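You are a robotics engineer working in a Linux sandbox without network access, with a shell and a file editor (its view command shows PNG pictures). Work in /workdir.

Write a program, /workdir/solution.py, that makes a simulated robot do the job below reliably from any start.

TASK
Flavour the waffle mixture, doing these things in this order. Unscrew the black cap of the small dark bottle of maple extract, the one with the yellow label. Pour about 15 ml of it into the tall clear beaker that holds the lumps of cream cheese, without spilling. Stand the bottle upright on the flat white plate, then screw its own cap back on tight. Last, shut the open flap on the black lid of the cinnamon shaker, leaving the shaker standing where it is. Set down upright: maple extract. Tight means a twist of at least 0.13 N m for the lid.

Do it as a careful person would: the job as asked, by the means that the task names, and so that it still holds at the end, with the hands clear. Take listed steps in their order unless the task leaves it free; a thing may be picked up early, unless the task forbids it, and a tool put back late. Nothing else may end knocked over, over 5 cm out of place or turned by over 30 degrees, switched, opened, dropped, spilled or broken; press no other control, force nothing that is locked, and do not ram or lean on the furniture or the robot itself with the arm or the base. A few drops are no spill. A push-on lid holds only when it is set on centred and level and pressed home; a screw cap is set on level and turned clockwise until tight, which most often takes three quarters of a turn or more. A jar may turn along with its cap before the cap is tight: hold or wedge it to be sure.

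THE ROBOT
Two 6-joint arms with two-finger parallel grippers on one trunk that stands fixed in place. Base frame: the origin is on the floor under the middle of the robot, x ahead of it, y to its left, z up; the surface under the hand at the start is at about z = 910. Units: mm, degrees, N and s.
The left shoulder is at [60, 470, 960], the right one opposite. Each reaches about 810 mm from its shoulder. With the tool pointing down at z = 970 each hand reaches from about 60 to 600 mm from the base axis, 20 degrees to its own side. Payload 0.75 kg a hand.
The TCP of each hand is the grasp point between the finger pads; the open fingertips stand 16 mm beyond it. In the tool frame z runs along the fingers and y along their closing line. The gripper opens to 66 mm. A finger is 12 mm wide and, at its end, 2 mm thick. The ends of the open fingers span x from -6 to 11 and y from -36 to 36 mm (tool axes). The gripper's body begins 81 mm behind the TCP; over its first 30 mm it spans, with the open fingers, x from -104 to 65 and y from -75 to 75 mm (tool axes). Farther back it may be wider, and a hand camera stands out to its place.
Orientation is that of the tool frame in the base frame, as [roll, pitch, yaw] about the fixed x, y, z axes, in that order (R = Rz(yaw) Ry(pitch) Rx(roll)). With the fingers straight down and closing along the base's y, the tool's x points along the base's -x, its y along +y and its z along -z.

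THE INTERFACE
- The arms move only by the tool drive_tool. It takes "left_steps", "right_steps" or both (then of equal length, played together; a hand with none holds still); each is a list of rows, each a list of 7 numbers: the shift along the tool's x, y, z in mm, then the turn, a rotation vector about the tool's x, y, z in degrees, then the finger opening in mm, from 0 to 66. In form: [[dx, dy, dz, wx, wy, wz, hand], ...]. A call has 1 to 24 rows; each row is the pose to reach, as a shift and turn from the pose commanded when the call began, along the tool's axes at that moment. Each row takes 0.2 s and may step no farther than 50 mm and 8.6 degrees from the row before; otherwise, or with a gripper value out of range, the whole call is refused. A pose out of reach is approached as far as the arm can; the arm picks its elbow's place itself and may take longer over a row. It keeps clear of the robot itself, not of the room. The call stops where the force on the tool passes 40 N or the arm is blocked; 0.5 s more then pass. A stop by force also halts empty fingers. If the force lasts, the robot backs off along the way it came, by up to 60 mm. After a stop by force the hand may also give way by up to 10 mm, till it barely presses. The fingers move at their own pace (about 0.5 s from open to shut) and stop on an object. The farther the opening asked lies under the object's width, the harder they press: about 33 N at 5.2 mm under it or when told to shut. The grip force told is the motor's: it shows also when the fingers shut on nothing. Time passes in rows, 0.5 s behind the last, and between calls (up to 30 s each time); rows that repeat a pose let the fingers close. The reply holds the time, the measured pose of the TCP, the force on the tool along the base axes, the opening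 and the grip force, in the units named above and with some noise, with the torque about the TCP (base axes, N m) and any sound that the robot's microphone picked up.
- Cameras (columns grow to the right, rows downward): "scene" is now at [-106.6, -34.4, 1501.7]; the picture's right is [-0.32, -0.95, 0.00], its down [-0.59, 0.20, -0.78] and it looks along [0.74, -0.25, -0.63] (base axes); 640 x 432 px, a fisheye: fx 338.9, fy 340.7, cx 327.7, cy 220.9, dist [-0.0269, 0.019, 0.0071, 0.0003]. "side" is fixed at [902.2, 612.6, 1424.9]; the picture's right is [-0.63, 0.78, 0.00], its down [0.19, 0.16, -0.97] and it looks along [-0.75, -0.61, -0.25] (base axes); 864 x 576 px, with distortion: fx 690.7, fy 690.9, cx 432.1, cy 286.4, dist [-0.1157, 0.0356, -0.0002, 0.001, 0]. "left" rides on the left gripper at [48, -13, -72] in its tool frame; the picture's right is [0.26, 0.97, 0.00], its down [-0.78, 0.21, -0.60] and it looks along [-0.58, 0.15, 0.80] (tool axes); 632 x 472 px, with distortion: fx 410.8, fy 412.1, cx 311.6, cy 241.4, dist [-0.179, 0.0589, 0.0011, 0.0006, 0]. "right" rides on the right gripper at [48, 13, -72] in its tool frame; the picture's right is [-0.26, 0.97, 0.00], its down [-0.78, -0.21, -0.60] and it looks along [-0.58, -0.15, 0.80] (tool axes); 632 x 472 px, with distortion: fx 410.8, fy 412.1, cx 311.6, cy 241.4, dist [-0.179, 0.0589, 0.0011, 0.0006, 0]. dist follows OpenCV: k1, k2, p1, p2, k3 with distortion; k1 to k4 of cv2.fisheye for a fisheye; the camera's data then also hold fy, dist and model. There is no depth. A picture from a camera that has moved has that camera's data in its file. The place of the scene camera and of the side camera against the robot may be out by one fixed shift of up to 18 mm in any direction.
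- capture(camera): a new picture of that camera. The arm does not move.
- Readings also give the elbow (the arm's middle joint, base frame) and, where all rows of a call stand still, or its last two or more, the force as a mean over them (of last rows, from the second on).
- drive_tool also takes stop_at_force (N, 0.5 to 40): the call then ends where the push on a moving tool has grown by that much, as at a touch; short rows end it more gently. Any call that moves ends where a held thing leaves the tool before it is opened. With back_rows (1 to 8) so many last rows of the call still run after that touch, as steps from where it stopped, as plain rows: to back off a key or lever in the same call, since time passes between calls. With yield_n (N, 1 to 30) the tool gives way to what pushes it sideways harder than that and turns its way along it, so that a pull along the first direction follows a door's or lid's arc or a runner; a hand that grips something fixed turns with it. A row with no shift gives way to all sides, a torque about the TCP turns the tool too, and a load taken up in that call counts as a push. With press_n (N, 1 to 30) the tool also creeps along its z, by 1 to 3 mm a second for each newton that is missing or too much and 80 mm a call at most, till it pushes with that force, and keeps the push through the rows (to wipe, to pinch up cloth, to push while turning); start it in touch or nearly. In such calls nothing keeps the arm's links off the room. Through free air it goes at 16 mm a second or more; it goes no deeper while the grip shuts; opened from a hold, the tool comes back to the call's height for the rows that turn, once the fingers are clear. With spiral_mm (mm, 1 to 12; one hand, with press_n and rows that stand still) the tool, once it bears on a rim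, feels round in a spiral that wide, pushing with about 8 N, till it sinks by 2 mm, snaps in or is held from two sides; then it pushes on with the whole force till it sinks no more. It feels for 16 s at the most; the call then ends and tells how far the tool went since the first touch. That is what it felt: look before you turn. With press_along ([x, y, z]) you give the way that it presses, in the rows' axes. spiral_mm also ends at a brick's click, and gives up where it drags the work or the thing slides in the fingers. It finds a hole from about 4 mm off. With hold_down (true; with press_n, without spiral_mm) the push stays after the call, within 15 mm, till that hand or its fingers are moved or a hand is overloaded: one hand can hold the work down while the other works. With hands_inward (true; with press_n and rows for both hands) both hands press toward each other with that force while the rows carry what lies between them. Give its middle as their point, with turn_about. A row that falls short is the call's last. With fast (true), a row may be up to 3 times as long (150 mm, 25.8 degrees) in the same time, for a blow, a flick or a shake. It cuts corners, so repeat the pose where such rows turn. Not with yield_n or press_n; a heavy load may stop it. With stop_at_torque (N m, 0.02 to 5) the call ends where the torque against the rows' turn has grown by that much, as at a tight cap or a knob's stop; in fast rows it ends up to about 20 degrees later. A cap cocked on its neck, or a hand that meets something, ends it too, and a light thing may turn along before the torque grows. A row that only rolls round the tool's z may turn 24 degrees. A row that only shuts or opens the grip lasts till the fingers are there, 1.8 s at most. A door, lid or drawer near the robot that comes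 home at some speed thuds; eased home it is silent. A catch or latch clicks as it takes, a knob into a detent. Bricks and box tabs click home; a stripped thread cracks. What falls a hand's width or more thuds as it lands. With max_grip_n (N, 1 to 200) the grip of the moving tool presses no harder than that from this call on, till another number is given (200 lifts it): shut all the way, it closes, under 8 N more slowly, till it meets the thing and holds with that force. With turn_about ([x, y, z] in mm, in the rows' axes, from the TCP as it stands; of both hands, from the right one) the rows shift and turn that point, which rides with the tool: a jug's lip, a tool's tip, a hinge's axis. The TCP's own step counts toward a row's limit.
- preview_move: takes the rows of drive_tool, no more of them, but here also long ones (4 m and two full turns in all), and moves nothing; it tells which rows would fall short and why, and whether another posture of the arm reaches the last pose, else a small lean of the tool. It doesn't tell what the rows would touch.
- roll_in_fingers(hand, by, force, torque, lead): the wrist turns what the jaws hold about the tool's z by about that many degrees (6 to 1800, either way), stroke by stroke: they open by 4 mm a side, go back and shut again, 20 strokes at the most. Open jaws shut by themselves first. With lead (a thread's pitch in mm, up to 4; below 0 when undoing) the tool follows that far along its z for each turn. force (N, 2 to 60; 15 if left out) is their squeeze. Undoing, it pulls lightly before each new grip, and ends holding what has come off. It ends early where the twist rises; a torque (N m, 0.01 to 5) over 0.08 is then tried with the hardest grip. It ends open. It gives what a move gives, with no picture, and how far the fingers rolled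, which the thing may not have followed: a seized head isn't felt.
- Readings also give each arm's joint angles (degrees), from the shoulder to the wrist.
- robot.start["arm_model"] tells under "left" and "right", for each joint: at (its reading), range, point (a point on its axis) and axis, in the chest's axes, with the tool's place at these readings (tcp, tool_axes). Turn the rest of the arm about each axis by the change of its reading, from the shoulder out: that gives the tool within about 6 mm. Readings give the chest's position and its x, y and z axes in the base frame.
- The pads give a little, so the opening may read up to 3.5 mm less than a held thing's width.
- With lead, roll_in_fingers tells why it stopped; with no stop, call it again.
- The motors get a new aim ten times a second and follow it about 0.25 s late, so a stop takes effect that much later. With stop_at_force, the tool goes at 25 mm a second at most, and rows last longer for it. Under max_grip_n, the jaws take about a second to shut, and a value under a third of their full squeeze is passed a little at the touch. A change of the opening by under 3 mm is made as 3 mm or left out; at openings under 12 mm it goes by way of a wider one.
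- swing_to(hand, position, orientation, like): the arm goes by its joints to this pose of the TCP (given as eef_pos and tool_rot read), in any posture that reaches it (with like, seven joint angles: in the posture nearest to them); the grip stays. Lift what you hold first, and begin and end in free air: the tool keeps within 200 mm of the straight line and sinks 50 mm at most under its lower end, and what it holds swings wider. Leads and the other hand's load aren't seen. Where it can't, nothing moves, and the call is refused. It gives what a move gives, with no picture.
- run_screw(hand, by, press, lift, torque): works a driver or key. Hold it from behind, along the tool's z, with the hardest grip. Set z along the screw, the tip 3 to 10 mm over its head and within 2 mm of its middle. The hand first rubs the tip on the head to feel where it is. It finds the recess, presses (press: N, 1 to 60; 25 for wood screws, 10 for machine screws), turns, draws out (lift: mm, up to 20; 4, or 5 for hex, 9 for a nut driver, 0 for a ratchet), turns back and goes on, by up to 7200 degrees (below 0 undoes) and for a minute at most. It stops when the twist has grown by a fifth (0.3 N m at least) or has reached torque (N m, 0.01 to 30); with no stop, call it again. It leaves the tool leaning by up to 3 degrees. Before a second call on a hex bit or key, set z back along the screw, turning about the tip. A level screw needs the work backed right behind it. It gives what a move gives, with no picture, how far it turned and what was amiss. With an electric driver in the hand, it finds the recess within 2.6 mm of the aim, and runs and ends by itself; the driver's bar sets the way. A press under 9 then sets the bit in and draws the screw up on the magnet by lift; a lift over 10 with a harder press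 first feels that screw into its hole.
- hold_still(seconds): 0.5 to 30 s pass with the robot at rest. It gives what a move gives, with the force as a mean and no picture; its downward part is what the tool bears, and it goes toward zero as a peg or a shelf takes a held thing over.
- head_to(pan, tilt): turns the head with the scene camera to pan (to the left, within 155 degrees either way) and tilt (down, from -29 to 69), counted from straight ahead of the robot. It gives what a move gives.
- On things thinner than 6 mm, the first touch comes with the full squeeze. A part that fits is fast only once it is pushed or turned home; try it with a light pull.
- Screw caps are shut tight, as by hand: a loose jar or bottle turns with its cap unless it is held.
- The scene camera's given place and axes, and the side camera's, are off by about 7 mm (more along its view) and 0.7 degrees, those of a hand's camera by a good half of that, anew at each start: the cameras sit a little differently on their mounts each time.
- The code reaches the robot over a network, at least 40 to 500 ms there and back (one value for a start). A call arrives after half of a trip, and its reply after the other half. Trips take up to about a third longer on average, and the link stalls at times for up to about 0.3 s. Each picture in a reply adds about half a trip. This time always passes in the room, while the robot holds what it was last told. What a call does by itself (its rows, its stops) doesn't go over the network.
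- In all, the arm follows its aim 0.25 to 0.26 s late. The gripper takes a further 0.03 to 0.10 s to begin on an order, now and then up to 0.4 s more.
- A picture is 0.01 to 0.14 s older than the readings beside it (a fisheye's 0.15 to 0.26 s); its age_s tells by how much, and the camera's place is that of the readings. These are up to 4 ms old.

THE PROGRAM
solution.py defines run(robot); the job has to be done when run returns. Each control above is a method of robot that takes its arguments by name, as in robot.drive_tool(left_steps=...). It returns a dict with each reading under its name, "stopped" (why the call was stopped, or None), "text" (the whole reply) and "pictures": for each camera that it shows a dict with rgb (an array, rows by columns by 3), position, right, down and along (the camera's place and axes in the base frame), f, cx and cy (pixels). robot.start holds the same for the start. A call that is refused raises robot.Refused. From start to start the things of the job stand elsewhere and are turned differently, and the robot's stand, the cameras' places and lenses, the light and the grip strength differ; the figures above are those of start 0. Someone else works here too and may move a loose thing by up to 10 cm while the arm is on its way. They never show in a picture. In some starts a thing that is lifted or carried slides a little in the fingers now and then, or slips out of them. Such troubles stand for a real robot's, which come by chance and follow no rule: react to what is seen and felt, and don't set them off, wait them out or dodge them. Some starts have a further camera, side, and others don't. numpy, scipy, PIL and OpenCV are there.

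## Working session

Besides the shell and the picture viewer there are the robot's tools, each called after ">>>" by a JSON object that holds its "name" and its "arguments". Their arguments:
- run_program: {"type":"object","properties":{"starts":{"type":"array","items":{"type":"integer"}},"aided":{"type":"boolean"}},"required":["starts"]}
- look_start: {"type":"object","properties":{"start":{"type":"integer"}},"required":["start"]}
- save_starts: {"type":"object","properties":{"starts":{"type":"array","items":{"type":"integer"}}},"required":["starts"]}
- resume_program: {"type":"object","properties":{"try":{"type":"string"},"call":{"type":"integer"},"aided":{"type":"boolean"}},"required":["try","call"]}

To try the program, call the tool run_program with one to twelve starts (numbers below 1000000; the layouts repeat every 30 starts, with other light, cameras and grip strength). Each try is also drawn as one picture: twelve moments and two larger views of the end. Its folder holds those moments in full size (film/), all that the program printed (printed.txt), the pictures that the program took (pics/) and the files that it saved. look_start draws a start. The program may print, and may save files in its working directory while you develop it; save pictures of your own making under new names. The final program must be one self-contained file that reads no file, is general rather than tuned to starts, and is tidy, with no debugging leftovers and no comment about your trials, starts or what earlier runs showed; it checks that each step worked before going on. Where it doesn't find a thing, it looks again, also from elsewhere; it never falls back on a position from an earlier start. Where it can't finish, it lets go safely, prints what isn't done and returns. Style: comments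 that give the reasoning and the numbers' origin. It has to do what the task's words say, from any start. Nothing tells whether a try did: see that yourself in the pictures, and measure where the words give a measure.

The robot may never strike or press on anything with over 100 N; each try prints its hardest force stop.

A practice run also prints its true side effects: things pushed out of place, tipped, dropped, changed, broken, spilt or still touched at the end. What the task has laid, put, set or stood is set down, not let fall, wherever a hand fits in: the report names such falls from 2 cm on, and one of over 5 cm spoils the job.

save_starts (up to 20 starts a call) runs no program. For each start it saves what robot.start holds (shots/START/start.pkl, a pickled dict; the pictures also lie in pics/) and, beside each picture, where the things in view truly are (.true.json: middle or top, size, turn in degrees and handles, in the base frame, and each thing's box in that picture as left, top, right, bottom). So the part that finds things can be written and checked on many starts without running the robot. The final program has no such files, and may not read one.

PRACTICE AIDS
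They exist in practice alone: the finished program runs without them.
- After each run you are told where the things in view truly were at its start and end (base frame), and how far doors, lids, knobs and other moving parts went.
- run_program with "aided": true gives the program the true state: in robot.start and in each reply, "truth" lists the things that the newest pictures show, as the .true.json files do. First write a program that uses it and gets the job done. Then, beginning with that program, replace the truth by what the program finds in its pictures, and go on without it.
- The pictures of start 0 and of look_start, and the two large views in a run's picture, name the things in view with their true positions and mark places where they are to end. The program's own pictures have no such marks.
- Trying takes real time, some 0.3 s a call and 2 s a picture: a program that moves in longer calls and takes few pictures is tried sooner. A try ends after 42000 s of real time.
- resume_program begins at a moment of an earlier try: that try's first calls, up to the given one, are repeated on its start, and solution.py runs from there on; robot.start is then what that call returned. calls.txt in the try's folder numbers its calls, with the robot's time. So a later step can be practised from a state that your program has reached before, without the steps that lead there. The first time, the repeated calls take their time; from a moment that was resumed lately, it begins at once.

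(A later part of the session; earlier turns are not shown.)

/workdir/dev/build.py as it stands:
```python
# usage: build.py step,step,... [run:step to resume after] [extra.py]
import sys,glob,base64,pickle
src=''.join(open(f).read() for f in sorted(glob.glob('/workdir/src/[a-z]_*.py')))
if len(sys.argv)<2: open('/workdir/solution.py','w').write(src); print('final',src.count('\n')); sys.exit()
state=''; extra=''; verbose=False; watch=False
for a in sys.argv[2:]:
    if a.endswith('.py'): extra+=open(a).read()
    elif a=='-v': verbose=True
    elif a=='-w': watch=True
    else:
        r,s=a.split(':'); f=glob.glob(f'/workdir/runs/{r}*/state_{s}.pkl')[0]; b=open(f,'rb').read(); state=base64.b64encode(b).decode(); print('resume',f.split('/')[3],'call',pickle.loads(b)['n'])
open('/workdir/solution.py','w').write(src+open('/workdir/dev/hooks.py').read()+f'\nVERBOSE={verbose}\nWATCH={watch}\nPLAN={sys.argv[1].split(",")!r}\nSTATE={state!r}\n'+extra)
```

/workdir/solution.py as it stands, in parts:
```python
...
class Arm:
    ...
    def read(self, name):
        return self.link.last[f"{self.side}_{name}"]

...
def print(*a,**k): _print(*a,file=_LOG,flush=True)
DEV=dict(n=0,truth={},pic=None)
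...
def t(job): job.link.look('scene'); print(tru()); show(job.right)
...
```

>>> {"name": "run_program", "arguments": {"starts": [31,38,45,52,56,58], "aided": true}}

```text
start 31: the program ran to its end; ended at 366 s after 229 calls; force stops 0; side effects: none; picture: runs/081_start31/film.png
truly, at the start (base frame, mm): maple extract bottle middle [551.0, -137.0, 955.0], turned 64.0 degrees; mixing beaker middle [419.0, -100.0, 1005.0], turned 9.0 degrees; side plate middle [445.0, -391.0, 920.0], turned 161.0 degrees; cinnamon shaker flap middle [479.0, 80.0, 1055.0], turned to 88.0 degrees (shut 0.0, open 110.0); tongs middle [614.0, -531.0, 925.0], turned -90.0 degrees; cream cheese slice middle [421.0, -115.0, 971.0]; blender button middle [675.0, -332.0, 969.0], slid to -0.0 (shut 0.0, open 3.0); stick blender middle [675.0, -441.0, 940.0], turned -90.0 degrees; cream cheese lump middle [415.0, -101.0, 939.0]; lid middle [551.0, -137.0, 995.0], turned 64.0 degrees
truly, at the end (base frame, mm): maple extract bottle middle [442.0, -390.0, 962.0], turned 163.0 degrees; mixing beaker middle [419.0, -100.0, 1005.0], turned 9.0 degrees; side plate middle [445.0, -391.0, 920.0], turned 161.0 degrees; cinnamon shaker flap middle [479.0, 80.0, 1055.0], turned to 88.0 degrees (shut 0.0, open 110.0); lid middle [465.0, -418.0, 928.0], turned -171.0 degrees; tongs middle [614.0, -531.0, 925.0], turned -90.0 degrees; blender button middle [675.0, -332.0, 969.0], slid to -0.0 (shut 0.0, open 3.0); stick blender middle [675.0, -441.0, 940.0], turned -90.0 degrees; left gadget drawer middle [547.0, -393.0, 758.0], slid to 0.0 (shut 0.0, open 360.0); cream cheese slice middle [421.0, -115.0, 971.0]; cream cheese lump middle [415.0, -101.0, 939.0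]; blender cord middle [795.0, -313.0, 931.0]; sweetener bottle cap middle [618.0, -115.0, 917.0], turned -90.0 degrees; paper towel middle [740.0, -738.0, 911.0], its own corners [[603.0, -668.0, 911.0], [608.0, -818.0, 911.0], [877.0, -808.0, 911.0], [872.0, -658.0, 911.0]], 100% lying open; berry cup middle [803.0, -155.0, 938.0], turned -90.0 degrees
truly, parts that move: cinnamon shaker flap turns from 0 (shut) to 110 (open) degrees: 88 at the start, 88 to 88 on the way, 88 at the end; blender button slides from 0 (shut) to 3 (open) mm: -0 at the start, -0 to -0 on the way, -0 at the end; left gadget drawer slides from 0 (shut) to 360 (open) mm: 0 at the start, 0 to 0 on the way, 0 at the end; right gadget drawer slides from 0 (shut) to 360 (open) mm: 0 at the start, 0 to 0 on the way, 0 at the end; cutlery drawer slides from 0 (shut) to 360 (open) mm: 0 at the start, 0 to 0 on the way, 0 at the end
or reach to take the cap")
<run_path>.Trouble: no room or reach to take the cap

start 38: the program ran to its end; ended at 384 s after 252 calls; force stops 0; side effects: none; picture: runs/081_start38/film.png
truly, at the start (base frame, mm): maple extract bottle middle [364.0, 30.0, 955.0], turned -102.0 degrees; mixing beaker middle [450.0, 46.0, 1005.0], turned -90.0 degrees; side plate middle [342.0, -172.0, 920.0], turned 19.0 degrees; cinnamon shaker flap middle [379.0, 180.0, 1055.0], turned to 88.0 degrees (shut 0.0, open 110.0); tongs middle [514.0, -431.0, 925.0], turned -90.0 degrees; cinnamon shaker cap middle [380.0, 180.0, 1029.0], turned -90.0 degrees; cereal bowl middle [564.0, 377.0, 962.0], turned -90.0 degrees; cinnamon shaker middle [380.0, 180.0, 972.0], turned -90.0 degrees; stick blender middle [575.0, -341.0, 940.0], turned -90.0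 degrees; blender button middle [575.0, -232.0, 969.0], slid to -0.0 (shut 0.0, open 3.0); paper towel middle [640.0, -638.0, 911.0], its own corners [[503.0, -568.0, 911.0], [508.0, -718.0, 911.0], [777.0, -708.0, 911.0], [772.0, -558.0, 911.0]], 100% lying open
truly, at the end (base frame, mm): maple extract bottle middle [342.0, -176.0, 962.0], turned 98.0 degrees; mixing beaker middle [450.0, 46.0, 1005.0], turned -90.0 degrees; side plate middle [342.0, -172.0, 920.0], turned 20.0 degrees; cinnamon shaker flap middle [379.0, 180.0, 1055.0], turned to 88.0 degrees (shut 0.0, open 110.0); lid middle [413.0, -238.0, 922.0], turned 139.0 degrees; blender button middle [575.0, -232.0, 969.0], slid to -0.0 (shut 0.0, open 3.0); stick blender middle [575.0, -341.0, 940.0], turned -90.0 degrees; tongs middle [514.0, -431.0, 925.0], turned -90.0 degrees; left gadget drawer middle [447.0, -293.0, 758.0], slid to 0.0 (shut 0.0, open 360.0); sweetener bottle cap middle [518.0, -15.0, 917.0], turned -90.0 degrees; cream cheese slice middle [436.0, 46.0, 971.0]; blender cord middle [695.0, -213.0, 931.0]; cream cheese lump middle [450.0, 50.0, 939.0]; cinnamon shaker cap middle [380.0, 180.0, 1029.0], turned -90.0 degrees; cereal bowl middle [564.0, 377.0, 962.0], turned -90.0 degrees; berry cup middle [703.0, -55.0, 938.0], turned -90.0 degrees
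truly, parts that move: cinnamon shaker flap turns from 0 (shut) to 110 (open) degrees: 88 at the start, 88 to 88 on the way, 88 at the end; blender button slides from 0 (shut) to 3 (open) mm: -0 at the start, -0 to -0 on the way, -0 at the end; cutlery drawer slides from 0 (shut) to 360 (open) mm: 0 at the start, 0 to 0 on the way, 0 at the end; left gadget drawer slides from 0 (shut) to 360 (open) mm: 0 at the start, 0 to 0 on the way, 0 at the end; right gadget drawer slides from 0 (shut) to 360 (open) mm: 0 at the start, 0 to 0 on the way, 0 at the end; blender beater disc turns from 0 (shut) to 360 (open) degrees: -0 at the start, -0 to -0 on the way, -0 at the end
or reach to take the cap")
<run_path>.Trouble: no room or reach to take the cap

start 45: the program ran to its end; ended at 297 s after 227 calls; force stops 0; side effects: none; picture: runs/081_start45/film.png
truly, at the start (base frame, mm): maple extract bottle middle [540.0, -167.0, 955.0], turned 131.0 degrees; mixing beaker middle [403.0, -79.0, 1005.0], turned 164.0 degrees; side plate middle [460.0, -373.0, 920.0], turned -148.0 degrees; cinnamon shaker flap middle [479.0, 80.0, 1055.0], turned to 88.0 degrees (shut 0.0, open 110.0); tongs middle [614.0, -531.0, 925.0], turned -90.0 degrees; lid middle [540.0, -167.0, 995.0], turned 131.0 degrees; blender button middle [675.0, -332.0, 969.0], slid to -0.0 (shut 0.0, open 3.0); cinnamon shaker cap middle [480.0, 80.0, 1029.0], turned -90.0 degrees; stick blender middle [675.0, -441.0, 940.0], turned -90.0 degrees
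truly, at the end (base frame, mm): maple extract bottle middle [458.0, -371.0, 962.0], turned -114.0 degrees; mixing beaker middle [403.0, -79.0, 1005.0], turned 164.0 degrees; side plate middle [460.0, -373.0, 920.0], turned -147.0 degrees; cinnamon shaker flap middle [479.0, 80.0, 1055.0], turned to 88.0 degrees (shut 0.0, open 110.0); lid middle [489.0, -395.0, 928.0], turned 97.0 degrees; blender button middle [675.0, -332.0, 969.0], slid to -0.0 (shut 0.0, open 3.0); stick blender middle [675.0, -441.0, 940.0], turned -90.0 degrees; tongs middle [614.0, -531.0, 925.0], turned -90.0 degrees; left gadget drawer middle [547.0, -393.0, 758.0], slid to 0.0 (shut 0.0, open 360.0); sweetener bottle cap middle [618.0, -115.0, 917.0], turned -90.0 degrees; blender cord middle [795.0, -313.0, 931.0]; cream cheese lump middle [407.0, -80.0, 939.0]; cream cheese slice middle [408.0, -65.0, 971.0]; berry cup middle [803.0, -155.0, 938.0], turned -90.0 degrees; waffle maker cord middle [875.0, -225.0, 935.0]; paper towel middle [740.0, -738.0, 911.0], its own corners [[603.0, -668.0, 911.0], [608.0, -818.0, 911.0], [877.0, -808.0, 911.0], [872.0, -658.0, 911.0]], 100% lying open
truly, parts that move: cinnamon shaker flap turns from 0 (shut) to 110 (open) degrees: 88 at the start, 88 to 88 on the way, 88 at the end; blender button slides from 0 (shut) to 3 (open) mm: -0 at the start, -0 to -0 on the way, -0 at the end; left gadget drawer slides from 0 (shut) to 360 (open) mm: 0 at the start, 0 to 0 on the way, 0 at the end; right gadget drawer slides from 0 (shut) to 360 (open) mm: 0 at the start, 0 to 0 on the way, 0 at the end; cutlery drawer slides from 0 (shut) to 360 (open) mm: 0 at the start, 0 to 0 on the way, 0 at the end
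or reach to take the cap")
<run_path>.Trouble: no room or reach to take the cap

start 52: the program ran to its end; ended at 531 s after 418 calls; force stops 2, the hardest at 40 N; side effects: none; picture: runs/081_start52/film.png
truly, at the start (base frame, mm): maple extract bottle middle [346.0, -81.0, 955.0], turned -95.0 degrees; mixing beaker middle [339.0, 51.0, 1005.0], turned -153.0 degrees; side plate middle [335.0, -372.0, 920.0], turned -49.0 degrees; cinnamon shaker flap middle [379.0, 180.0, 1055.0], turned to 88.0 degrees (shut 0.0, open 110.0); tongs middle [514.0, -431.0, 925.0], turned -90.0 degrees; cinnamon shaker cap middle [380.0, 180.0, 1029.0], turned -90.0 degrees; cereal bowl middle [564.0, 377.0, 962.0], turned -90.0 degrees; cinnamon shaker middle [380.0, 180.0, 972.0], turned -90.0 degrees; stick blender middle [575.0, -341.0, 940.0], turned -90.0 degrees; blender button middle [575.0, -232.0, 969.0], slid to -0.0 (shut 0.0, open 3.0); lid middle [346.0, -81.0, 995.0], turned -95.0 degrees; cream cheese slice middle [332.0, 64.0, 971.0]
truly, at the end (base frame, mm): maple extract bottle middle [328.0, -372.0, 962.0], turned 48.0 degrees; mixing beaker middle [339.0, 51.0, 1005.0], turned -153.0 degrees; side plate middle [335.0, -372.0, 920.0], turned -49.0 degrees; cinnamon shaker flap middle [366.0, 180.0, 1041.0], turned to -0.0 degrees (shut 0.0, open 110.0); lid middle [328.0, -372.0, 1002.0], turned 155.0 degrees; tongs middle [514.0, -431.0, 925.0], turned -90.0 degrees; cinnamon shaker cap middle [380.0, 180.0, 1029.0], turned -90.0 degrees; cereal bowl middle [564.0, 377.0, 962.0], turned -90.0 degrees; cinnamon shaker middle [380.0, 180.0, 972.0], turned -90.0 degrees; stick blender middle [575.0, -341.0, 940.0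], turned -90.0 degrees; blender button middle [575.0, -232.0, 969.0], slid to -0.0 (shut 0.0, open 3.0); paper towel middle [640.0, -638.0, 911.0], its own corners [[503.0, -568.0, 911.0], [508.0, -718.0, 911.0], [777.0, -708.0, 911.0], [772.0, -558.0, 911.0]], 100% lying open; cream cheese slice middle [332.0, 64.0, 971.0]
truly, parts that move: cinnamon shaker flap turns from 0 (shut) to 110 (open) degrees: 88 at the start, -0 to 88 on the way, -0 at the end; blender button slides from 0 (shut) to 3 (open) mm: -0 at the start, -0 to -0 on the way, -0 at the end; left gadget drawer slides from 0 (shut) to 360 (open) mm: 0 at the start, 0 to 0 on the way, 0 at the end; cutlery drawer slides from 0 (shut) to 360 (open) mm: 0 at the start, 0 to 0 on the way, 0 at the end; right gadget drawer slides from 0 (shut) to 360 (open) mm: 0 at the start, 0 to 0 on the way, 0 at the end; cane syrup bottle flip lid turns from 0 (shut) to 150 (open) degrees: -0 at the start, -0 to -0 on the way, -0 at the end

start 56: the program ran to its end; ended at 555 s after 407 calls; force stops 2, the hardest at 40 N; side effects: none; picture: runs/081_start56/film.png
truly, at the start (base frame, mm): maple extract bottle middle [415.0, -32.0, 955.0], turned 69.0 degrees; mixing beaker middle [407.0, 105.0, 1005.0], turned -35.0 degrees; side plate middle [384.0, -303.0, 920.0], turned -109.0 degrees; cinnamon shaker flap middle [429.0, 230.0, 1055.0], turned to 88.0 degrees (shut 0.0, open 110.0); cinnamon shaker cap middle [430.0, 230.0, 1029.0], turned -90.0 degrees; cinnamon shaker middle [430.0, 230.0, 972.0], turned -90.0 degrees; tongs middle [564.0, -381.0, 925.0], turned -90.0 degrees; cereal bowl middle [614.0, 427.0, 962.0], turned -90.0 degrees; cream cheese slice middle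 [399.0, 93.0, 971.0]; cream cheese lump middle [404.0, 107.0, 939.0]
truly, at the end (base frame, mm): maple extract bottle middle [388.0, -293.0, 962.0], turned -158.0 degrees; mixing beaker middle [407.0, 105.0, 1005.0], turned -35.0 degrees; side plate middle [384.0, -303.0, 920.0], turned -109.0 degrees; cinnamon shaker flap middle [416.0, 230.0, 1041.0], turned to -0.0 degrees (shut 0.0, open 110.0); lid middle [388.0, -293.0, 1002.0], turned -65.0 degrees; cinnamon shaker cap middle [430.0, 230.0, 1029.0], turned -90.0 degrees; cinnamon shaker middle [430.0, 230.0, 972.0], turned -90.0 degrees; cereal bowl middle [614.0, 427.0, 962.0], turned -90.0 degrees; tongs middle [564.0, -381.0, 925.0], turned -90.0 degrees; cream cheese slice middle [399.0, 93.0, 971.0]; cream cheese lump middle [404.0, 107.0, 939.0]
truly, parts that move: cinnamon shaker flap turns from 0 (shut) to 110 (open) degrees: 88 at the start, -0 to 88 on the way, -0 at the end; blender button slides from 0 (shut) to 3 (open) mm: -0 at the start, -0 to -0 on the way, -0 at the end; left gadget drawer slides from 0 (shut) to 360 (open) mm: 0 at the start, 0 to 0 on the way, 0 at the end; cutlery drawer slides from 0 (shut) to 360 (open) mm: 0 at the start, 0 to 0 on the way, 0 at the end; right gadget drawer slides from 0 (shut) to 360 (open) mm: 0 at the start, 0 to 0 on the way, 0 at the end

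start 58: the program ran to its end; ended at 684 s after 514 calls; force stops 2, the hardest at 40 N; side effects: none; picture: runs/081_start58/film.png
truly, at the start (base frame, mm): maple extract bottle middle [341.0, -112.0, 955.0], turned 177.0 degrees; mixing beaker middle [403.0, 7.0, 1005.0], turned 89.0 degrees; side plate middle [340.0, -251.0, 920.0], turned -179.0 degrees; cinnamon shaker flap middle [379.0, 130.0, 1055.0], turned to 88.0 degrees (shut 0.0, open 110.0); tongs middle [514.0, -481.0, 925.0], turned -90.0 degrees; cereal bowl middle [564.0, 327.0, 962.0], turned -90.0 degrees; blender beater disc middle [575.0, -567.0, 940.0], turned to -0.0 degrees (shut 0.0, open 360.0); cinnamon shaker cap middle [380.0, 130.0, 1029.0], turned -90.0 degrees; stick blender middle [575.0, -391.0, 940.0], turned -90.0 degrees; blender button middle [575.0, -282.0, 969.0], slid to -0.0 (shut 0.0, open 3.0); lid middle [341.0, -112.0, 995.0], turned 177.0 degrees; cinnamon shaker middle [380.0, 130.0, 972.0], turned -90.0 degrees; left gadget drawer middle [447.0, -343.0, 758.0], slid to 0.0 (shut 0.0, open 360.0)
truly, at the end (base frame, mm): maple extract bottle middle [339.0, -245.0, 962.0], turned -25.0 degrees; mixing beaker middle [403.0, 7.0, 1005.0], turned 89.0 degrees; side plate middle [340.0, -251.0, 920.0], turned -179.0 degrees; cinnamon shaker flap middle [366.0, 130.0, 1041.0], turned to -0.0 degrees (shut 0.0, open 110.0); lid middle [339.0, -245.0, 1002.0], turned -105.0 degrees; tongs middle [514.0, -481.0, 925.0], turned -90.0 degrees; cereal bowl middle [564.0, 327.0, 962.0], turned -90.0 degrees; blender beater disc middle [575.0, -567.0, 940.0], turned to -0.0 degrees (shut 0.0, open 360.0); cinnamon shaker cap middle [380.0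, 130.0, 1029.0], turned -90.0 degrees; stick blender middle [575.0, -391.0, 940.0], turned -90.0 degrees; blender button middle [575.0, -282.0, 969.0], slid to -0.0 (shut 0.0, open 3.0); cinnamon shaker middle [380.0, 130.0, 972.0], turned -90.0 degrees
truly, parts that move: cinnamon shaker flap turns from 0 (shut) to 110 (open) degrees: 88 at the start, -0 to 88 on the way, -0 at the end; blender beater disc turns from 0 (shut) to 360 (open) degrees: -0 at the start, -0 to -0 on the way, -0 at the end; blender button slides from 0 (shut) to 3 (open) mm: -0 at the start, -0 to -0 on the way, -0 at the end; left gadget drawer slides from 0 (shut) to 360 (open) mm: 0 at the start, 0 to 0 on the way, 0 at the end; cutlery drawer slides from 0 (shut) to 360 (open) mm: 0 at the start, 0 to 0 on the way, 0 at the end; right gadget drawer slides from 0 (shut) to 360 (open) mm: 0 at the start, 0 to 0 on the way, 0 at the end
```

```bash
cd /workdir; python3 dev/build.py; wc -l solution.py; awk 'length>120' solution.py | wc -l; python3 -m pyflakes solution.py 2>/dev/null; python3 - <<'E'
import re,ast
s=open('/workdir/solution.py').read(); t=ast.parse(s)
names=[n.name for n in ast.walk(t) if isinstance(n,(ast.FunctionDef,ast.ClassDef))]+[x.id for n in t.body if isinstance(n,ast.Assign) for tt in n.targets for x in ast.walk(tt) if isinstance(x,ast.Name)]
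print([n for n in names if len(re.findall(r'\b'+n+r'\b',s))<2])
print(re.findall(r'.*(?:truth|open\(|DEV|debug|trial).*',s)); print(len(re.findall('print\(',s)))
E
```

```text
final 1825
1825 solution.py
0
[]
[]
3
<stdin>:5: SyntaxWarning: invalid escape sequence '\('
```

>>> {"name": "run_program", "arguments": {"starts": [156,157,158,159,160,161,162,163,164,165,166,167]}}

```text
start 156: the program ran to its end; ended at 482 s after 383 calls; force stops 2, the hardest at 40 N; side effects: none; picture: runs/082_start156/film.png
truly, at the start (base frame, mm): maple extract bottle middle [355.0, -183.0, 955.0], turned -11.0 degrees; mixing beaker middle [326.0, 47.0, 1005.0], turned -166.0 degrees; side plate middle [390.0, -313.0, 920.0], turned 90.0 degrees; cinnamon shaker flap middle [379.0, 180.0, 1055.0], turned to 88.0 degrees (shut 0.0, open 110.0); tongs middle [514.0, -431.0, 925.0], turned -90.0 degrees; cinnamon shaker cap middle [380.0, 180.0, 1029.0], turned -90.0 degrees; lid middle [355.0, -183.0, 995.0], turned -11.0 degrees; cereal bowl middle [564.0, 377.0, 962.0], turned -90.0 degrees; cinnamon shaker middle [380.0, 180.0, 972.0], turned -90.0 degrees; stick blender middle [575.0, -341.0, 940.0], turned -90.0 degrees; blender button middle [575.0, -232.0, 969.0], slid to -0.0 (shut 0.0, open 3.0)
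truly, at the end (base frame, mm): maple extract bottle middle [385.0, -306.0, 962.0], turned 130.0 degrees; mixing beaker middle [326.0, 47.0, 1005.0], turned -166.0 degrees; side plate middle [390.0, -313.0, 920.0], turned 90.0 degrees; cinnamon shaker flap middle [366.0, 180.0, 1041.0], turned to -0.0 degrees (shut 0.0, open 110.0); lid middle [385.0, -306.0, 1002.0], turned -175.0 degrees; tongs middle [514.0, -431.0, 925.0], turned -90.0 degrees; cinnamon shaker cap middle [380.0, 180.0, 1029.0], turned -90.0 degrees; cereal bowl middle [564.0, 377.0, 962.0], turned -90.0 degrees; cinnamon shaker middle [380.0, 180.0, 972.0], turned -90.0 degrees; stick blender middle [575.0, -341.0, 940.0], turned -90.0 degrees; blender button middle [575.0, -232.0, 969.0], slid to -0.0 (shut 0.0, open 3.0)
truly, parts that move: cinnamon shaker flap turns from 0 (shut) to 110 (open) degrees: 88 at the start, -0 to 88 on the way, -0 at the end; blender button slides from 0 (shut) to 3 (open) mm: -0 at the start, -0 to -0 on the way, -0 at the end; left gadget drawer slides from 0 (shut) to 360 (open) mm: 0 at the start, 0 to 0 on the way, 0 at the end; cutlery drawer slides from 0 (shut) to 360 (open) mm: 0 at the start, 0 to 0 on the way, 0 at the end; right gadget drawer slides from 0 (shut) to 360 (open) mm: 0 at the start, 0 to 0 on the way, 0 at the end

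start 157: the program ran to its end; ended at 553 s after 375 calls; force stops 1, the hardest at 40 N; side effects: none; picture: runs/082_start157/film.png
truly, at the start (base frame, mm): maple extract bottle middle [374.0, -193.0, 955.0], turned -5.0 degrees; mixing beaker middle [416.0, 36.0, 1005.0], turned 116.0 degrees; side plate middle [329.0, -374.0, 920.0], turned 100.0 degrees; cinnamon shaker flap middle [379.0, 180.0, 1055.0], turned to 88.0 degrees (shut 0.0, open 110.0); tongs middle [514.0, -431.0, 925.0], turned -90.0 degrees; cinnamon shaker cap middle [380.0, 180.0, 1029.0], turned -90.0 degrees; lid middle [374.0, -193.0, 995.0], turned -5.0 degrees; cereal bowl middle [564.0, 377.0, 962.0], turned -90.0 degrees; cinnamon shaker middle [380.0, 180.0, 972.0], turned -90.0 degrees; stick blender middle [575.0, -341.0, 940.0], turned -90.0 degrees; blender button middle [575.0, -232.0, 969.0], slid to -0.0 (shut 0.0, open 3.0)
truly, at the end (base frame, mm): maple extract bottle middle [325.0, -373.0, 962.0], turned 132.0 degrees; mixing beaker middle [416.0, 36.0, 1005.0], turned 116.0 degrees; side plate middle [329.0, -374.0, 920.0], turned 100.0 degrees; cinnamon shaker flap middle [366.0, 180.0, 1041.0], turned to -0.0 degrees (shut 0.0, open 110.0); lid middle [325.0, -373.0, 1002.0], turned -168.0 degrees; tongs middle [514.0, -431.0, 925.0], turned -90.0 degrees; cinnamon shaker cap middle [380.0, 180.0, 1029.0], turned -90.0 degrees; cereal bowl middle [564.0, 377.0, 962.0], turned -90.0 degrees; cinnamon shaker middle [380.0, 180.0, 972.0], turned -90.0 degrees; stick blender middle [575.0, -341.0, 940.0], turned -90.0 degrees; blender button middle [575.0, -232.0, 969.0], slid to -0.0 (shut 0.0, open 3.0)
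truly, parts that move: cinnamon shaker flap turns from 0 (shut) to 110 (open) degrees: 88 at the start, -0 to 88 on the way, -0 at the end; blender button slides from 0 (shut) to 3 (open) mm: -0 at the start, -0 to -0 on the way, -0 at the end; left gadget drawer slides from 0 (shut) to 360 (open) mm: 0 at the start, 0 to 0 on the way, 0 at the end; cutlery drawer slides from 0 (shut) to 360 (open) mm: 0 at the start, 0 to 0 on the way, 0 at the end; right gadget drawer slides from 0 (shut) to 360 (open) mm: 0 at the start, 0 to 0 on the way, 0 at the end

start 158: the program ran to its end; ended at 494 s after 416 calls; force stops 1, the hardest at 40 N; side effects: none; picture: runs/082_start158/film.png
truly, at the start (base frame, mm): maple extract bottle middle [364.0, 30.0, 955.0], turned -102.0 degrees; mixing beaker middle [450.0, 46.0, 1005.0], turned -90.0 degrees; side plate middle [342.0, -172.0, 920.0], turned 19.0 degrees; cinnamon shaker flap middle [379.0, 180.0, 1055.0], turned to 88.0 degrees (shut 0.0, open 110.0); tongs middle [514.0, -431.0, 925.0], turned -90.0 degrees; cinnamon shaker cap middle [380.0, 180.0, 1029.0], turned -90.0 degrees; cereal bowl middle [564.0, 377.0, 962.0], turned -90.0 degrees; cinnamon shaker middle [380.0, 180.0, 972.0], turned -90.0 degrees; stick blender middle [575.0, -341.0, 940.0], turned -90.0 degrees; blender button middle [575.0, -232.0, 969.0], slid to -0.0 (shut 0.0, open 3.0); paper towel middle [640.0, -638.0, 911.0], its own corners [[503.0, -568.0, 911.0], [508.0, -718.0, 911.0], [777.0, -708.0, 911.0], [772.0, -558.0, 911.0]], 100% lying open
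truly, at the end (base frame, mm): maple extract bottle middle [341.0, -174.0, 962.0], turned 85.0 degrees; mixing beaker middle [450.0, 46.0, 1005.0], turned -90.0 degrees; side plate middle [342.0, -172.0, 920.0], turned 19.0 degrees; cinnamon shaker flap middle [366.0, 180.0, 1041.0], turned to -0.0 degrees (shut 0.0, open 110.0); tongs middle [514.0, -431.0, 925.0], turned -90.0 degrees; lid middle [341.0, -174.0, 1002.0], turned 154.0 degrees; cinnamon shaker cap middle [380.0, 180.0, 1029.0], turned -90.0 degrees; cereal bowl middle [564.0, 377.0, 962.0], turned -90.0 degrees; cinnamon shaker middle [380.0, 180.0, 972.0], turned -90.0 degrees; stick blender middle [575.0, -341.0, 940.0], turned -90.0 degrees; blender button middle [575.0, -232.0, 969.0], slid to -0.0 (shut 0.0, open 3.0)
truly, parts that move: cinnamon shaker flap turns from 0 (shut) to 110 (open) degrees: 88 at the start, -0 to 88 on the way, -0 at the end; blender button slides from 0 (shut) to 3 (open) mm: -0 at the start, -0 to -0 on the way, -0 at the end; cutlery drawer slides from 0 (shut) to 360 (open) mm: 0 at the start, 0 to 0 on the way, 0 at the end; left gadget drawer slides from 0 (shut) to 360 (open) mm: 0 at the start, 0 to 0 on the way, 0 at the end; right gadget drawer slides from 0 (shut) to 360 (open) mm: 0 at the start, 0 to 0 on the way, 0 at the end

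start 159: the program ran to its end; ended at 493 s after 357 calls; force stops 0; side effects: none; picture: runs/082_start159/film.png
truly, at the start (base frame, mm): maple extract bottle middle [475.0, -138.0, 955.0], turned 114.0 degrees; mixing beaker middle [500.0, 18.0, 1005.0], turned 178.0 degrees; side plate middle [376.0, -448.0, 920.0], turned 40.0 degrees; cinnamon shaker flap middle [429.0, 130.0, 1055.0], turned to 88.0 degrees (shut 0.0, open 110.0); tongs middle [564.0, -481.0, 925.0], turned -90.0 degrees; cinnamon shaker cap middle [430.0, 130.0, 1029.0], turned -90.0 degrees; cereal bowl middle [614.0, 327.0, 962.0], turned -90.0 degrees; lid middle [475.0, -138.0, 995.0], turned 114.0 degrees; cinnamon shaker middle [430.0, 130.0, 972.0], turned -90.0 degrees; stick blender middle [625.0, -391.0, 940.0], turned -90.0 degrees; blender button middle [625.0, -282.0, 969.0], slid to -0.0 (shut 0.0, open 3.0)
truly, at the end (base frame, mm): maple extract bottle middle [386.0, -443.0, 962.0], turned -122.0 degrees; mixing beaker middle [500.0, 18.0, 1005.0], turned 178.0 degrees; side plate middle [376.0, -448.0, 920.0], turned 39.0 degrees; cinnamon shaker flap middle [416.0, 130.0, 1041.0], turned to -0.0 degrees (shut 0.0, open 110.0); lid middle [386.0, -443.0, 1002.0], turned -61.0 degrees; tongs middle [564.0, -481.0, 925.0], turned -90.0 degrees; cinnamon shaker cap middle [430.0, 130.0, 1029.0], turned -90.0 degrees; cereal bowl middle [614.0, 327.0, 962.0], turned -90.0 degrees; cinnamon shaker middle [430.0, 130.0, 972.0], turned -90.0 degrees; stick blender middle [625.0, -391.0, 940.0], turned -90.0 degrees; blender button middle [625.0, -282.0, 969.0], slid to -0.0 (shut 0.0, open 3.0)
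truly, parts that move: cinnamon shaker flap turns from 0 (shut) to 110 (open) degrees: 88 at the start, -0 to 88 on the way, -0 at the end; blender button slides from 0 (shut) to 3 (open) mm: -0 at the start, -0 to -0 on the way, -0 at the end; left gadget drawer slides from 0 (shut) to 360 (open) mm: 0 at the start, 0 to 0 on the way, 0 at the end; right gadget drawer slides from 0 (shut) to 360 (open) mm: 0 at the start, 0 to 0 on the way, 0 at the end; cutlery drawer slides from 0 (shut) to 360 (open) mm: 0 at the start, 0 to 0 on the way, 0 at the end

start 160: the program ran to its end; ended at 443 s after 380 calls; force stops 0; side effects: none; picture: runs/082_start160/film.png
truly, at the start (base frame, mm): maple extract bottle middle [368.0, -5.0, 955.0], turned 11.0 degrees; mixing beaker middle [474.0, -24.0, 1005.0], turned -24.0 degrees; side plate middle [414.0, -222.0, 920.0], turned -115.0 degrees; cinnamon shaker flap middle [429.0, 130.0, 1055.0], turned to 88.0 degrees (shut 0.0, open 110.0); tongs middle [564.0, -481.0, 925.0], turned -90.0 degrees; cinnamon shaker cap middle [430.0, 130.0, 1029.0], turned -90.0 degrees; cereal bowl middle [614.0, 327.0, 962.0], turned -90.0 degrees; cinnamon shaker middle [430.0, 130.0, 972.0], turned -90.0 degrees; stick blender middle [625.0, -391.0, 940.0], turned -90.0 degrees; blender button middle [625.0, -282.0, 969.0], slid to -0.0 (shut 0.0, open 3.0)
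truly, at the end (base frame, mm): maple extract bottle middle [417.0, -221.0, 962.0], turned -160.0 degrees; mixing beaker middle [474.0, -24.0, 1005.0], turned -24.0 degrees; side plate middle [414.0, -222.0, 920.0], turned -115.0 degrees; cinnamon shaker flap middle [416.0, 130.0, 1041.0], turned to -0.0 degrees (shut 0.0, open 110.0); lid middle [417.0, -221.0, 1002.0], turned -96.0 degrees; tongs middle [564.0, -481.0, 925.0], turned -90.0 degrees; cinnamon shaker cap middle [430.0, 130.0, 1029.0], turned -90.0 degrees; cereal bowl middle [614.0, 327.0, 962.0], turned -90.0 degrees; cinnamon shaker middle [430.0, 130.0, 972.0], turned -90.0 degrees; stick blender middle [625.0, -391.0, 940.0], turned -90.0 degrees; blender button middle [625.0, -282.0, 969.0], slid to -0.0 (shut 0.0, open 3.0)
truly, parts that move: cinnamon shaker flap turns from 0 (shut) to 110 (open) degrees: 88 at the start, -0 to 88 on the way, -0 at the end; blender button slides from 0 (shut) to 3 (open) mm: -0 at the start, -0 to -0 on the way, -0 at the end; cutlery drawer slides from 0 (shut) to 360 (open) mm: 0 at the start, 0 to 0 on the way, 0 at the end; left gadget drawer slides from 0 (shut) to 360 (open) mm: 0 at the start, 0 to 0 on the way, 0 at the end; right gadget drawer slides from 0 (shut) to 360 (open) mm: 0 at the start, 0 to 0 on the way, 0 at the end

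start 161: the program ran to its end; ended at 572 s after 373 calls; force stops 2, the hardest at 40 N; side effects: none; picture: runs/082_start161/film.png
truly, at the start (base frame, mm): maple extract bottle middle [562.0, -35.0, 955.0], turned 61.0 degrees; mixing beaker middle [605.0, 125.0, 1005.0], turned 98.0 degrees; side plate middle [535.0, -244.0, 920.0], turned 134.0 degrees; cinnamon shaker flap middle [579.0, 280.0, 1055.0], turned to 88.0 degrees (shut 0.0, open 110.0); cinnamon shaker cap middle [580.0, 280.0, 1029.0], turned -90.0 degrees; cinnamon shaker middle [580.0, 280.0, 972.0], turned -90.0 degrees
truly, at the end (base frame, mm): maple extract bottle middle [509.0, -259.0, 962.0], turned -157.0 degrees; mixing beaker middle [605.0, 125.0, 1005.0], turned 98.0 degrees; side plate middle [535.0, -244.0, 920.0], turned 133.0 degrees; cinnamon shaker flap middle [565.0, 281.0, 1041.0], turned to -0.0 degrees (shut 0.0, open 110.0); lid middle [509.0, -259.0, 1002.0], turned -86.0 degrees; cinnamon shaker cap middle [579.0, 281.0, 1029.0], turned -89.0 degrees; cinnamon shaker middle [579.0, 281.0, 972.0], turned -89.0 degrees
truly, parts that move: cinnamon shaker flap turns from 0 (shut) to 110 (open) degrees: 88 at the start, -0 to 88 on the way, -0 at the end; blender button slides from 0 (shut) to 3 (open) mm: -0 at the start, -0 to -0 on the way, -0 at the end; left gadget drawer slides from 0 (shut) to 360 (open) mm: 0 at the start, 0 to 0 on the way, 0 at the end; right gadget drawer slides from 0 (shut) to 360 (open) mm: 0 at the start, 0 to 0 on the way, 0 at the end; cutlery drawer slides from 0 (shut) to 360 (open) mm: 0 at the start, 0 to 0 on the way, 0 at the end

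start 162: the program ran to its end; ended at 45 s after 20 calls; force stops 0; side effects: extract tipped; picture: runs/082_start162/film.png
truly, at the start (base frame, mm): maple extract bottle middle [498.0, -167.0, 955.0], turned -158.0 degrees; mixing beaker middle [479.0, -65.0, 1005.0], turned 83.0 degrees; side plate middle [410.0, -331.0, 920.0], turned -4.0 degrees; cinnamon shaker flap middle [429.0, 130.0, 1055.0], turned to 88.0 degrees (shut 0.0, open 110.0); tongs middle [564.0, -481.0, 925.0], turned -90.0 degrees; cinnamon shaker cap middle [430.0, 130.0, 1029.0], turned -90.0 degrees; lid middle [498.0, -167.0, 995.0], turned -158.0 degrees; cereal bowl middle [614.0, 327.0, 962.0], turned -90.0 degrees; cinnamon shaker middle [430.0, 130.0, 972.0], turned -90.0 degrees; stick blender middle [625.0, -391.0, 940.0], turned -90.0 degrees; blender button middle [625.0, -282.0, 969.0], slid to -0.0 (shut 0.0, open 3.0)
truly, at the end (base frame, mm): maple extract bottle middle [518.0, -129.0, 930.0], turned 146.0 degrees; mixing beaker middle [479.0, -65.0, 1005.0], turned 83.0 degrees; side plate middle [410.0, -331.0, 920.0], turned -4.0 degrees; cinnamon shaker flap middle [429.0, 130.0, 1055.0], turned to 88.0 degrees (shut 0.0, open 110.0); tongs middle [564.0, -481.0, 925.0], turned -90.0 degrees; cinnamon shaker cap middle [430.0, 130.0, 1029.0], turned -90.0 degrees; cereal bowl middle [614.0, 327.0, 962.0], turned -90.0 degrees; stick blender middle [625.0, -391.0, 940.0], turned -90.0 degrees; blender button middle [625.0, -282.0, 969.0], slid to -0.0 (shut 0.0, open 3.0); cinnamon shaker middle [430.0, 130.0, 972.0], turned -90.0 degrees
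truly, parts that move: cinnamon shaker flap turns from 0 (shut) to 110 (open) degrees: 88 at the start, 88 to 88 on the way, 88 at the end; blender button slides from 0 (shut) to 3 (open) mm: -0 at the start, -0 to -0 on the way, -0 at the end; left gadget drawer slides from 0 (shut) to 360 (open) mm: 0 at the start, 0 to 0 on the way, 0 at the end
Not done: unscrew the cap: no room or reach to take the fallen bottle.
Not done: pour 15 ml into the beaker.
Not done: stand the bottle on the plate.
Not done: screw the cap on tight.
Not done: shut the shaker's flap.

start 163: the program ran to its end; ended at 438 s after 348 calls; force stops 1, the hardest at 40 N; side effects: none; picture: runs/082_start163/film.png
truly, at the start (base frame, mm): maple extract bottle middle [299.0, -184.0, 955.0], turned 91.0 degrees; mixing beaker middle [370.0, -47.0, 1005.0], turned -70.0 degrees; side plate middle [347.0, -331.0, 920.0], turned 28.0 degrees; cinnamon shaker flap middle [379.0, 130.0, 1055.0], turned to 88.0 degrees (shut 0.0, open 110.0); tongs middle [514.0, -481.0, 925.0], turned -90.0 degrees; lid middle [299.0, -184.0, 995.0], turned 91.0 degrees; cereal bowl middle [564.0, 327.0, 962.0], turned -90.0 degrees; blender beater disc middle [575.0, -567.0, 940.0], turned to -0.0 degrees (shut 0.0, open 360.0); cinnamon shaker cap middle [380.0, 130.0, 1029.0], turned -90.0 degrees; stick blender middle [575.0, -391.0, 940.0], turned -90.0 degrees; blender button middle [575.0, -282.0, 969.0], slid to -0.0 (shut 0.0, open 3.0); cinnamon shaker middle [380.0, 130.0, 972.0], turned -90.0 degrees; left gadget drawer middle [447.0, -343.0, 758.0], slid to 0.0 (shut 0.0, open 360.0)
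truly, at the end (base frame, mm): maple extract bottle middle [349.0, -322.0, 962.0], turned -79.0 degrees; mixing beaker middle [370.0, -47.0, 1005.0], turned -70.0 degrees; side plate middle [347.0, -331.0, 920.0], turned 27.0 degrees; cinnamon shaker flap middle [366.0, 130.0, 1041.0], turned to -0.0 degrees (shut 0.0, open 110.0); lid middle [349.0, -322.0, 1002.0], turned -17.0 degrees; tongs middle [514.0, -481.0, 925.0], turned -90.0 degrees; cereal bowl middle [564.0, 327.0, 962.0], turned -90.0 degrees; blender beater disc middle [575.0, -567.0, 940.0], turned to -0.0 degrees (shut 0.0, open 360.0); cinnamon shaker cap middle [380.0, 130.0, 1029.0], turned -90.0 degrees; stick blender middle [575.0, -391.0, 940.0], turned -90.0 degrees; blender button middle [575.0, -282.0, 969.0], slid to -0.0 (shut 0.0, open 3.0); cinnamon shaker middle [380.0, 130.0, 972.0], turned -90.0 degrees
truly, parts that move: cinnamon shaker flap turns from 0 (shut) to 110 (open) degrees: 88 at the start, -0 to 88 on the way, -0 at the end; blender beater disc turns from 0 (shut) to 360 (open) degrees: -0 at the start, -0 to -0 on the way, -0 at the end; blender button slides from 0 (shut) to 3 (open) mm: -0 at the start, -0 to -0 on the way, -0 at the end; left gadget drawer slides from 0 (shut) to 360 (open) mm: 0 at the start, 0 to 0 on the way, 0 at the end; cutlery drawer slides from 0 (shut) to 360 (open) mm: 0 at the start, 0 to 0 on the way, 0 at the end; right gadget drawer slides from 0 (shut) to 360 (open) mm: 0 at the start, 0 to 0 on the way, 0 at the end

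start 164: the program ran to its end; ended at 503 s after 358 calls; force stops 2, the hardest at 40 N; side effects: none; picture: runs/082_start164/film.png
truly, at the start (base frame, mm): maple extract bottle middle [419.0, -144.0, 955.0], turned -23.0 degrees; mixing beaker middle [382.0, 33.0, 1005.0], turned -138.0 degrees; side plate middle [400.0, -334.0, 920.0], turned -30.0 degrees; cinnamon shaker flap middle [429.0, 180.0, 1055.0], turned to 88.0 degrees (shut 0.0, open 110.0); cinnamon shaker cap middle [430.0, 180.0, 1029.0], turned -90.0 degrees; tongs middle [564.0, -431.0, 925.0], turned -90.0 degrees; cinnamon shaker middle [430.0, 180.0, 972.0], turned -90.0 degrees; lid middle [419.0, -144.0, 995.0], turned -23.0 degrees; cereal bowl middle [614.0, 377.0, 962.0], turned -90.0 degrees; stick blender middle [625.0, -341.0, 940.0], turned -90.0 degrees; blender button middle [625.0, -232.0, 969.0], slid to -0.0 (shut 0.0, open 3.0)
truly, at the end (base frame, mm): maple extract bottle middle [399.0, -334.0, 962.0], turned 119.0 degrees; mixing beaker middle [382.0, 33.0, 1005.0], turned -138.0 degrees; side plate middle [400.0, -334.0, 920.0], turned -30.0 degrees; cinnamon shaker flap middle [416.0, 180.0, 1041.0], turned to -0.0 degrees (shut 0.0, open 110.0); lid middle [399.0, -334.0, 1002.0], turned 177.0 degrees; cinnamon shaker cap middle [430.0, 180.0, 1029.0], turned -90.0 degrees; tongs middle [564.0, -431.0, 925.0], turned -90.0 degrees; cinnamon shaker middle [430.0, 180.0, 972.0], turned -90.0 degrees; cereal bowl middle [614.0, 377.0, 962.0], turned -90.0 degrees; stick blender middle [625.0, -341.0, 940.0], turned -90.0 degrees; blender button middle [625.0, -232.0, 969.0], slid to -0.0 (shut 0.0, open 3.0)
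truly, parts that move: cinnamon shaker flap turns from 0 (shut) to 110 (open) degrees: 88 at the start, -0 to 88 on the way, -0 at the end; blender button slides from 0 (shut) to 3 (open) mm: -0 at the start, -0 to -0 on the way, -0 at the end; left gadget drawer slides from 0 (shut) to 360 (open) mm: 0 at the start, 0 to 0 on the way, 0 at the end; right gadget drawer slides from 0 (shut) to 360 (open) mm: 0 at the start, 0 to 0 on the way, 0 at the end; cutlery drawer slides from 0 (shut) to 360 (open) mm: 0 at the start, 0 to 0 on the way, 0 at the end

start 165: the program ran to its end; ended at 447 s after 354 calls; force stops 2, the hardest at 40 N; side effects: none; picture: runs/082_start165/film.png
truly, at the start (base frame, mm): maple extract bottle middle [540.0, -167.0, 955.0], turned 131.0 degrees; mixing beaker middle [403.0, -79.0, 1005.0], turned 164.0 degrees; side plate middle [460.0, -373.0, 920.0], turned -148.0 degrees; cinnamon shaker flap middle [479.0, 80.0, 1055.0], turned to 88.0 degrees (shut 0.0, open 110.0); tongs middle [614.0, -531.0, 925.0], turned -90.0 degrees; lid middle [540.0, -167.0, 995.0], turned 131.0 degrees; blender button middle [675.0, -332.0, 969.0], slid to -0.0 (shut 0.0, open 3.0); cinnamon shaker cap middle [480.0, 80.0, 1029.0], turned -90.0 degrees; stick blender middle [675.0, -441.0, 940.0], turned -90.0 degrees
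truly, at the end (base frame, mm): maple extract bottle middle [457.0, -369.0, 962.0], turned -119.0 degrees; mixing beaker middle [403.0, -79.0, 1005.0], turned 164.0 degrees; side plate middle [460.0, -373.0, 920.0], turned -148.0 degrees; cinnamon shaker flap middle [466.0, 80.0, 1041.0], turned to -0.0 degrees (shut 0.0, open 110.0); lid middle [457.0, -369.0, 1002.0], turned -53.0 degrees; tongs middle [614.0, -531.0, 925.0], turned -90.0 degrees; cinnamon shaker cap middle [481.0, 80.0, 1029.0], turned -90.0 degrees; blender button middle [675.0, -332.0, 969.0], slid to -0.0 (shut 0.0, open 3.0)
truly, parts that move: cinnamon shaker flap turns from 0 (shut) to 110 (open) degrees: 88 at the start, -0 to 88 on the way, -0 at the end; blender button slides from 0 (shut) to 3 (open) mm: -0 at the start, -0 to -0 on the way, -0 at the end; left gadget drawer slides from 0 (shut) to 360 (open) mm: 0 at the start, 0 to 0 on the way, 0 at the end; right gadget drawer slides from 0 (shut) to 360 (open) mm: 0 at the start, 0 to 0 on the way, 0 at the end; cutlery drawer slides from 0 (shut) to 360 (open) mm: 0 at the start, 0 to 0 on the way, 0 at the end

start 166: the program ran to its end; ended at 529 s after 475 calls; force stops 1, the hardest at 40 N; side effects: none; picture: runs/082_start166/film.png
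truly, at the start (base frame, mm): maple extract bottle middle [457.0, -51.0, 955.0], turned -75.0 degrees; mixing beaker middle [410.0, 200.0, 1005.0], turned 118.0 degrees; side plate middle [402.0, -225.0, 920.0], turned 35.0 degrees; cinnamon shaker flap middle [429.0, 330.0, 1055.0], turned to 88.0 degrees (shut 0.0, open 110.0); cinnamon shaker cap middle [430.0, 330.0, 1029.0], turned -90.0 degrees; cinnamon shaker middle [430.0, 330.0, 972.0], turned -90.0 degrees; cream cheese slice middle [423.0, 207.0, 971.0]; cream cheese lump middle [412.0, 197.0, 939.0]; cereal bowl middle [614.0, 527.0, 962.0], turned -90.0 degrees; blender beater disc middle [625.0, -367.0, 940.0], turned to -0.0 degrees (shut 0.0, open 360.0); tongs middle [564.0, -281.0, 925.0], turned -90.0 degrees
truly, at the end (base frame, mm): maple extract bottle middle [397.0, -222.0, 962.0], turned 79.0 degrees; mixing beaker middle [410.0, 200.0, 1005.0], turned 118.0 degrees; side plate middle [402.0, -225.0, 920.0], turned 35.0 degrees; cinnamon shaker flap middle [416.0, 330.0, 1041.0], turned to -0.0 degrees (shut 0.0, open 110.0); cinnamon shaker cap middle [430.0, 330.0, 1029.0], turned -90.0 degrees; cinnamon shaker middle [430.0, 330.0, 972.0], turned -90.0 degrees; lid middle [397.0, -222.0, 1002.0], turned 139.0 degrees; cream cheese slice middle [423.0, 207.0, 971.0]; cream cheese lump middle [412.0, 197.0, 939.0]; cereal bowl middle [614.0, 527.0, 962.0], turned -90.0 degrees; blender beater disc middle [625.0, -367.0, 940.0], turned to -0.0 degrees (shut 0.0, open 360.0); tongs middle [564.0, -281.0, 925.0], turned -90.0 degrees
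truly, parts that move: cinnamon shaker flap turns from 0 (shut) to 110 (open) degrees: 88 at the start, -0 to 88 on the way, -0 at the end; blender beater disc turns from 0 (shut) to 360 (open) degrees: -0 at the start, -0 to -0 on the way, -0 at the end; blender button slides from 0 (shut) to 3 (open) mm: -0 at the start, -0 to -0 on the way, -0 at the end; left gadget drawer slides from 0 (shut) to 360 (open) mm: 0 at the start, 0 to 0 on the way, 0 at the end; right gadget drawer slides from 0 (shut) to 360 (open) mm: 0 at the start, 0 to 0 on the way, 0 at the end; cutlery drawer slides from 0 (shut) to 360 (open) mm: 0 at the start, 0 to 0 on the way, 0 at the end

start 167: the program ran to its end; ended at 473 s after 298 calls; force stops 2, the hardest at 41 N; side effects: none; picture: runs/082_start167/film.png
truly, at the start (base frame, mm): maple extract bottle middle [313.0, -133.0, 955.0], turned 116.0 degrees; mixing beaker middle [428.0, -2.0, 1005.0], turned -163.0 degrees; side plate middle [434.0, -389.0, 920.0], turned -98.0 degrees; cinnamon shaker flap middle [429.0, 130.0, 1055.0], turned to 88.0 degrees (shut 0.0, open 110.0); tongs middle [564.0, -481.0, 925.0], turned -90.0 degrees; lid middle [313.0, -133.0, 995.0], turned 116.0 degrees; cinnamon shaker cap middle [430.0, 130.0, 1029.0], turned -90.0 degrees; cereal bowl middle [614.0, 327.0, 962.0], turned -90.0 degrees; cinnamon shaker middle [430.0, 130.0, 972.0], turned -90.0 degrees; stick blender middle [625.0, -391.0, 940.0], turned -90.0 degrees; blender button middle [625.0, -282.0, 969.0], slid to -0.0 (shut 0.0, open 3.0)
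truly, at the end (base frame, mm): maple extract bottle middle [431.0, -389.0, 962.0], turned -161.0 degrees; mixing beaker middle [428.0, -2.0, 1005.0], turned -163.0 degrees; side plate middle [434.0, -389.0, 920.0], turned -98.0 degrees; cinnamon shaker flap middle [416.0, 130.0, 1041.0], turned to -0.0 degrees (shut 0.0, open 110.0); lid middle [431.0, -389.0, 1002.0], turned -101.0 degrees; tongs middle [564.0, -481.0, 925.0], turned -90.0 degrees; cinnamon shaker cap middle [430.0, 130.0, 1029.0], turned -90.0 degrees; cereal bowl middle [614.0, 327.0, 962.0], turned -90.0 degrees; cinnamon shaker middle [430.0, 130.0, 972.0], turned -90.0 degrees; stick blender middle [625.0, -391.0, 940.0], turned -90.0 degrees; blender button middle [625.0, -282.0, 969.0], slid to -0.0 (shut 0.0, open 3.0)
truly, parts that move: cinnamon shaker flap turns from 0 (shut) to 110 (open) degrees: 88 at the start, -0 to 88 on the way, -0 at the end; blender button slides from 0 (shut) to 3 (open) mm: -0 at the start, -0 to -0 on the way, -0 at the end; left gadget drawer slides from 0 (shut) to 360 (open) mm: 0 at the start, 0 to 0 on the way, 0 at the end; cutlery drawer slides from 0 (shut) to 360 (open) mm: 0 at the start, 0 to 0 on the way, 0 at the end; right gadget drawer slides from 0 (shut) to 360 (open) mm: 0 at the start, 0 to 0 on the way, 0 at the end
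```

```bash
cd /workdir; cat runs/082_start162/calls.txt | cut -c1-200; ls runs/082_start162/pics/*.png | xargs -n1 basename | tr '\n' ' '; cat dev/mont.py
```

```text
1 1.6 s head_to
2 3.0 s hold_still
3 3.5 s capture
4 5.5 s capture
5 10.7 s drive_tool
6 11.2 s capture
7 12.0 s capture
8 16.1 s drive_tool
9 16.6 s capture
10 19.3 s drive_tool
11 19.8 s capture
12 22.4 s drive_tool
13 24.2 s drive_tool
14 27.1 s drive_tool
15 29.1 s drive_tool
16 32.9 s drive_tool
17 33.4 s capture
18 42.0 s drive_tool
19 43.2 s drive_tool
20 44.4 s drive_tool
000_left.png 000_right.png 000_scene.png 000_side.png 003_scene.png 004_scene.png 007_scene.png 008_right.png 010_right.png 013_right.png 021_scene.png import sys; sys.path.insert(0,'/workdir/dev')
from tools import *
cam=sys.argv[2] if len(sys.argv)>2 else '*'
cols=int(sys.argv[3]) if len(sys.argv)>3 else 3
sc=float(sys.argv[4]) if len(sys.argv)>4 else .7
ims=[]
for spec in sys.argv[1].split(','):
    a=spec.split('s'); run=glob.glob(f'/workdir/runs/{int(a[0]):03d}_start'+(a[1] if len(a)>1 else '*'))[0]
    fs=pics(run,cam)
    if len(sys.argv)>5: fs=eval('fs['+sys.argv[5]+']') if ':' in sys.argv[5] else [f for f in fs if int(os.path.basename(f).split('_')[0]) in eval('['+sys.argv[5]+']')]
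    for f in fs:
        im=load(f)['rgb']; s=sc*632/im.shape[1]
        ims.append(label(cv2.resize(im,None,fx=s,fy=s,interpolation=cv2.INTER_AREA if s<1 else cv2.INTER_CUBIC),spec+' '+os.path.basename(f)[:-4]))
    print(run,len(fs))
montage(ims,cols,'/workdir/m1.png')
```

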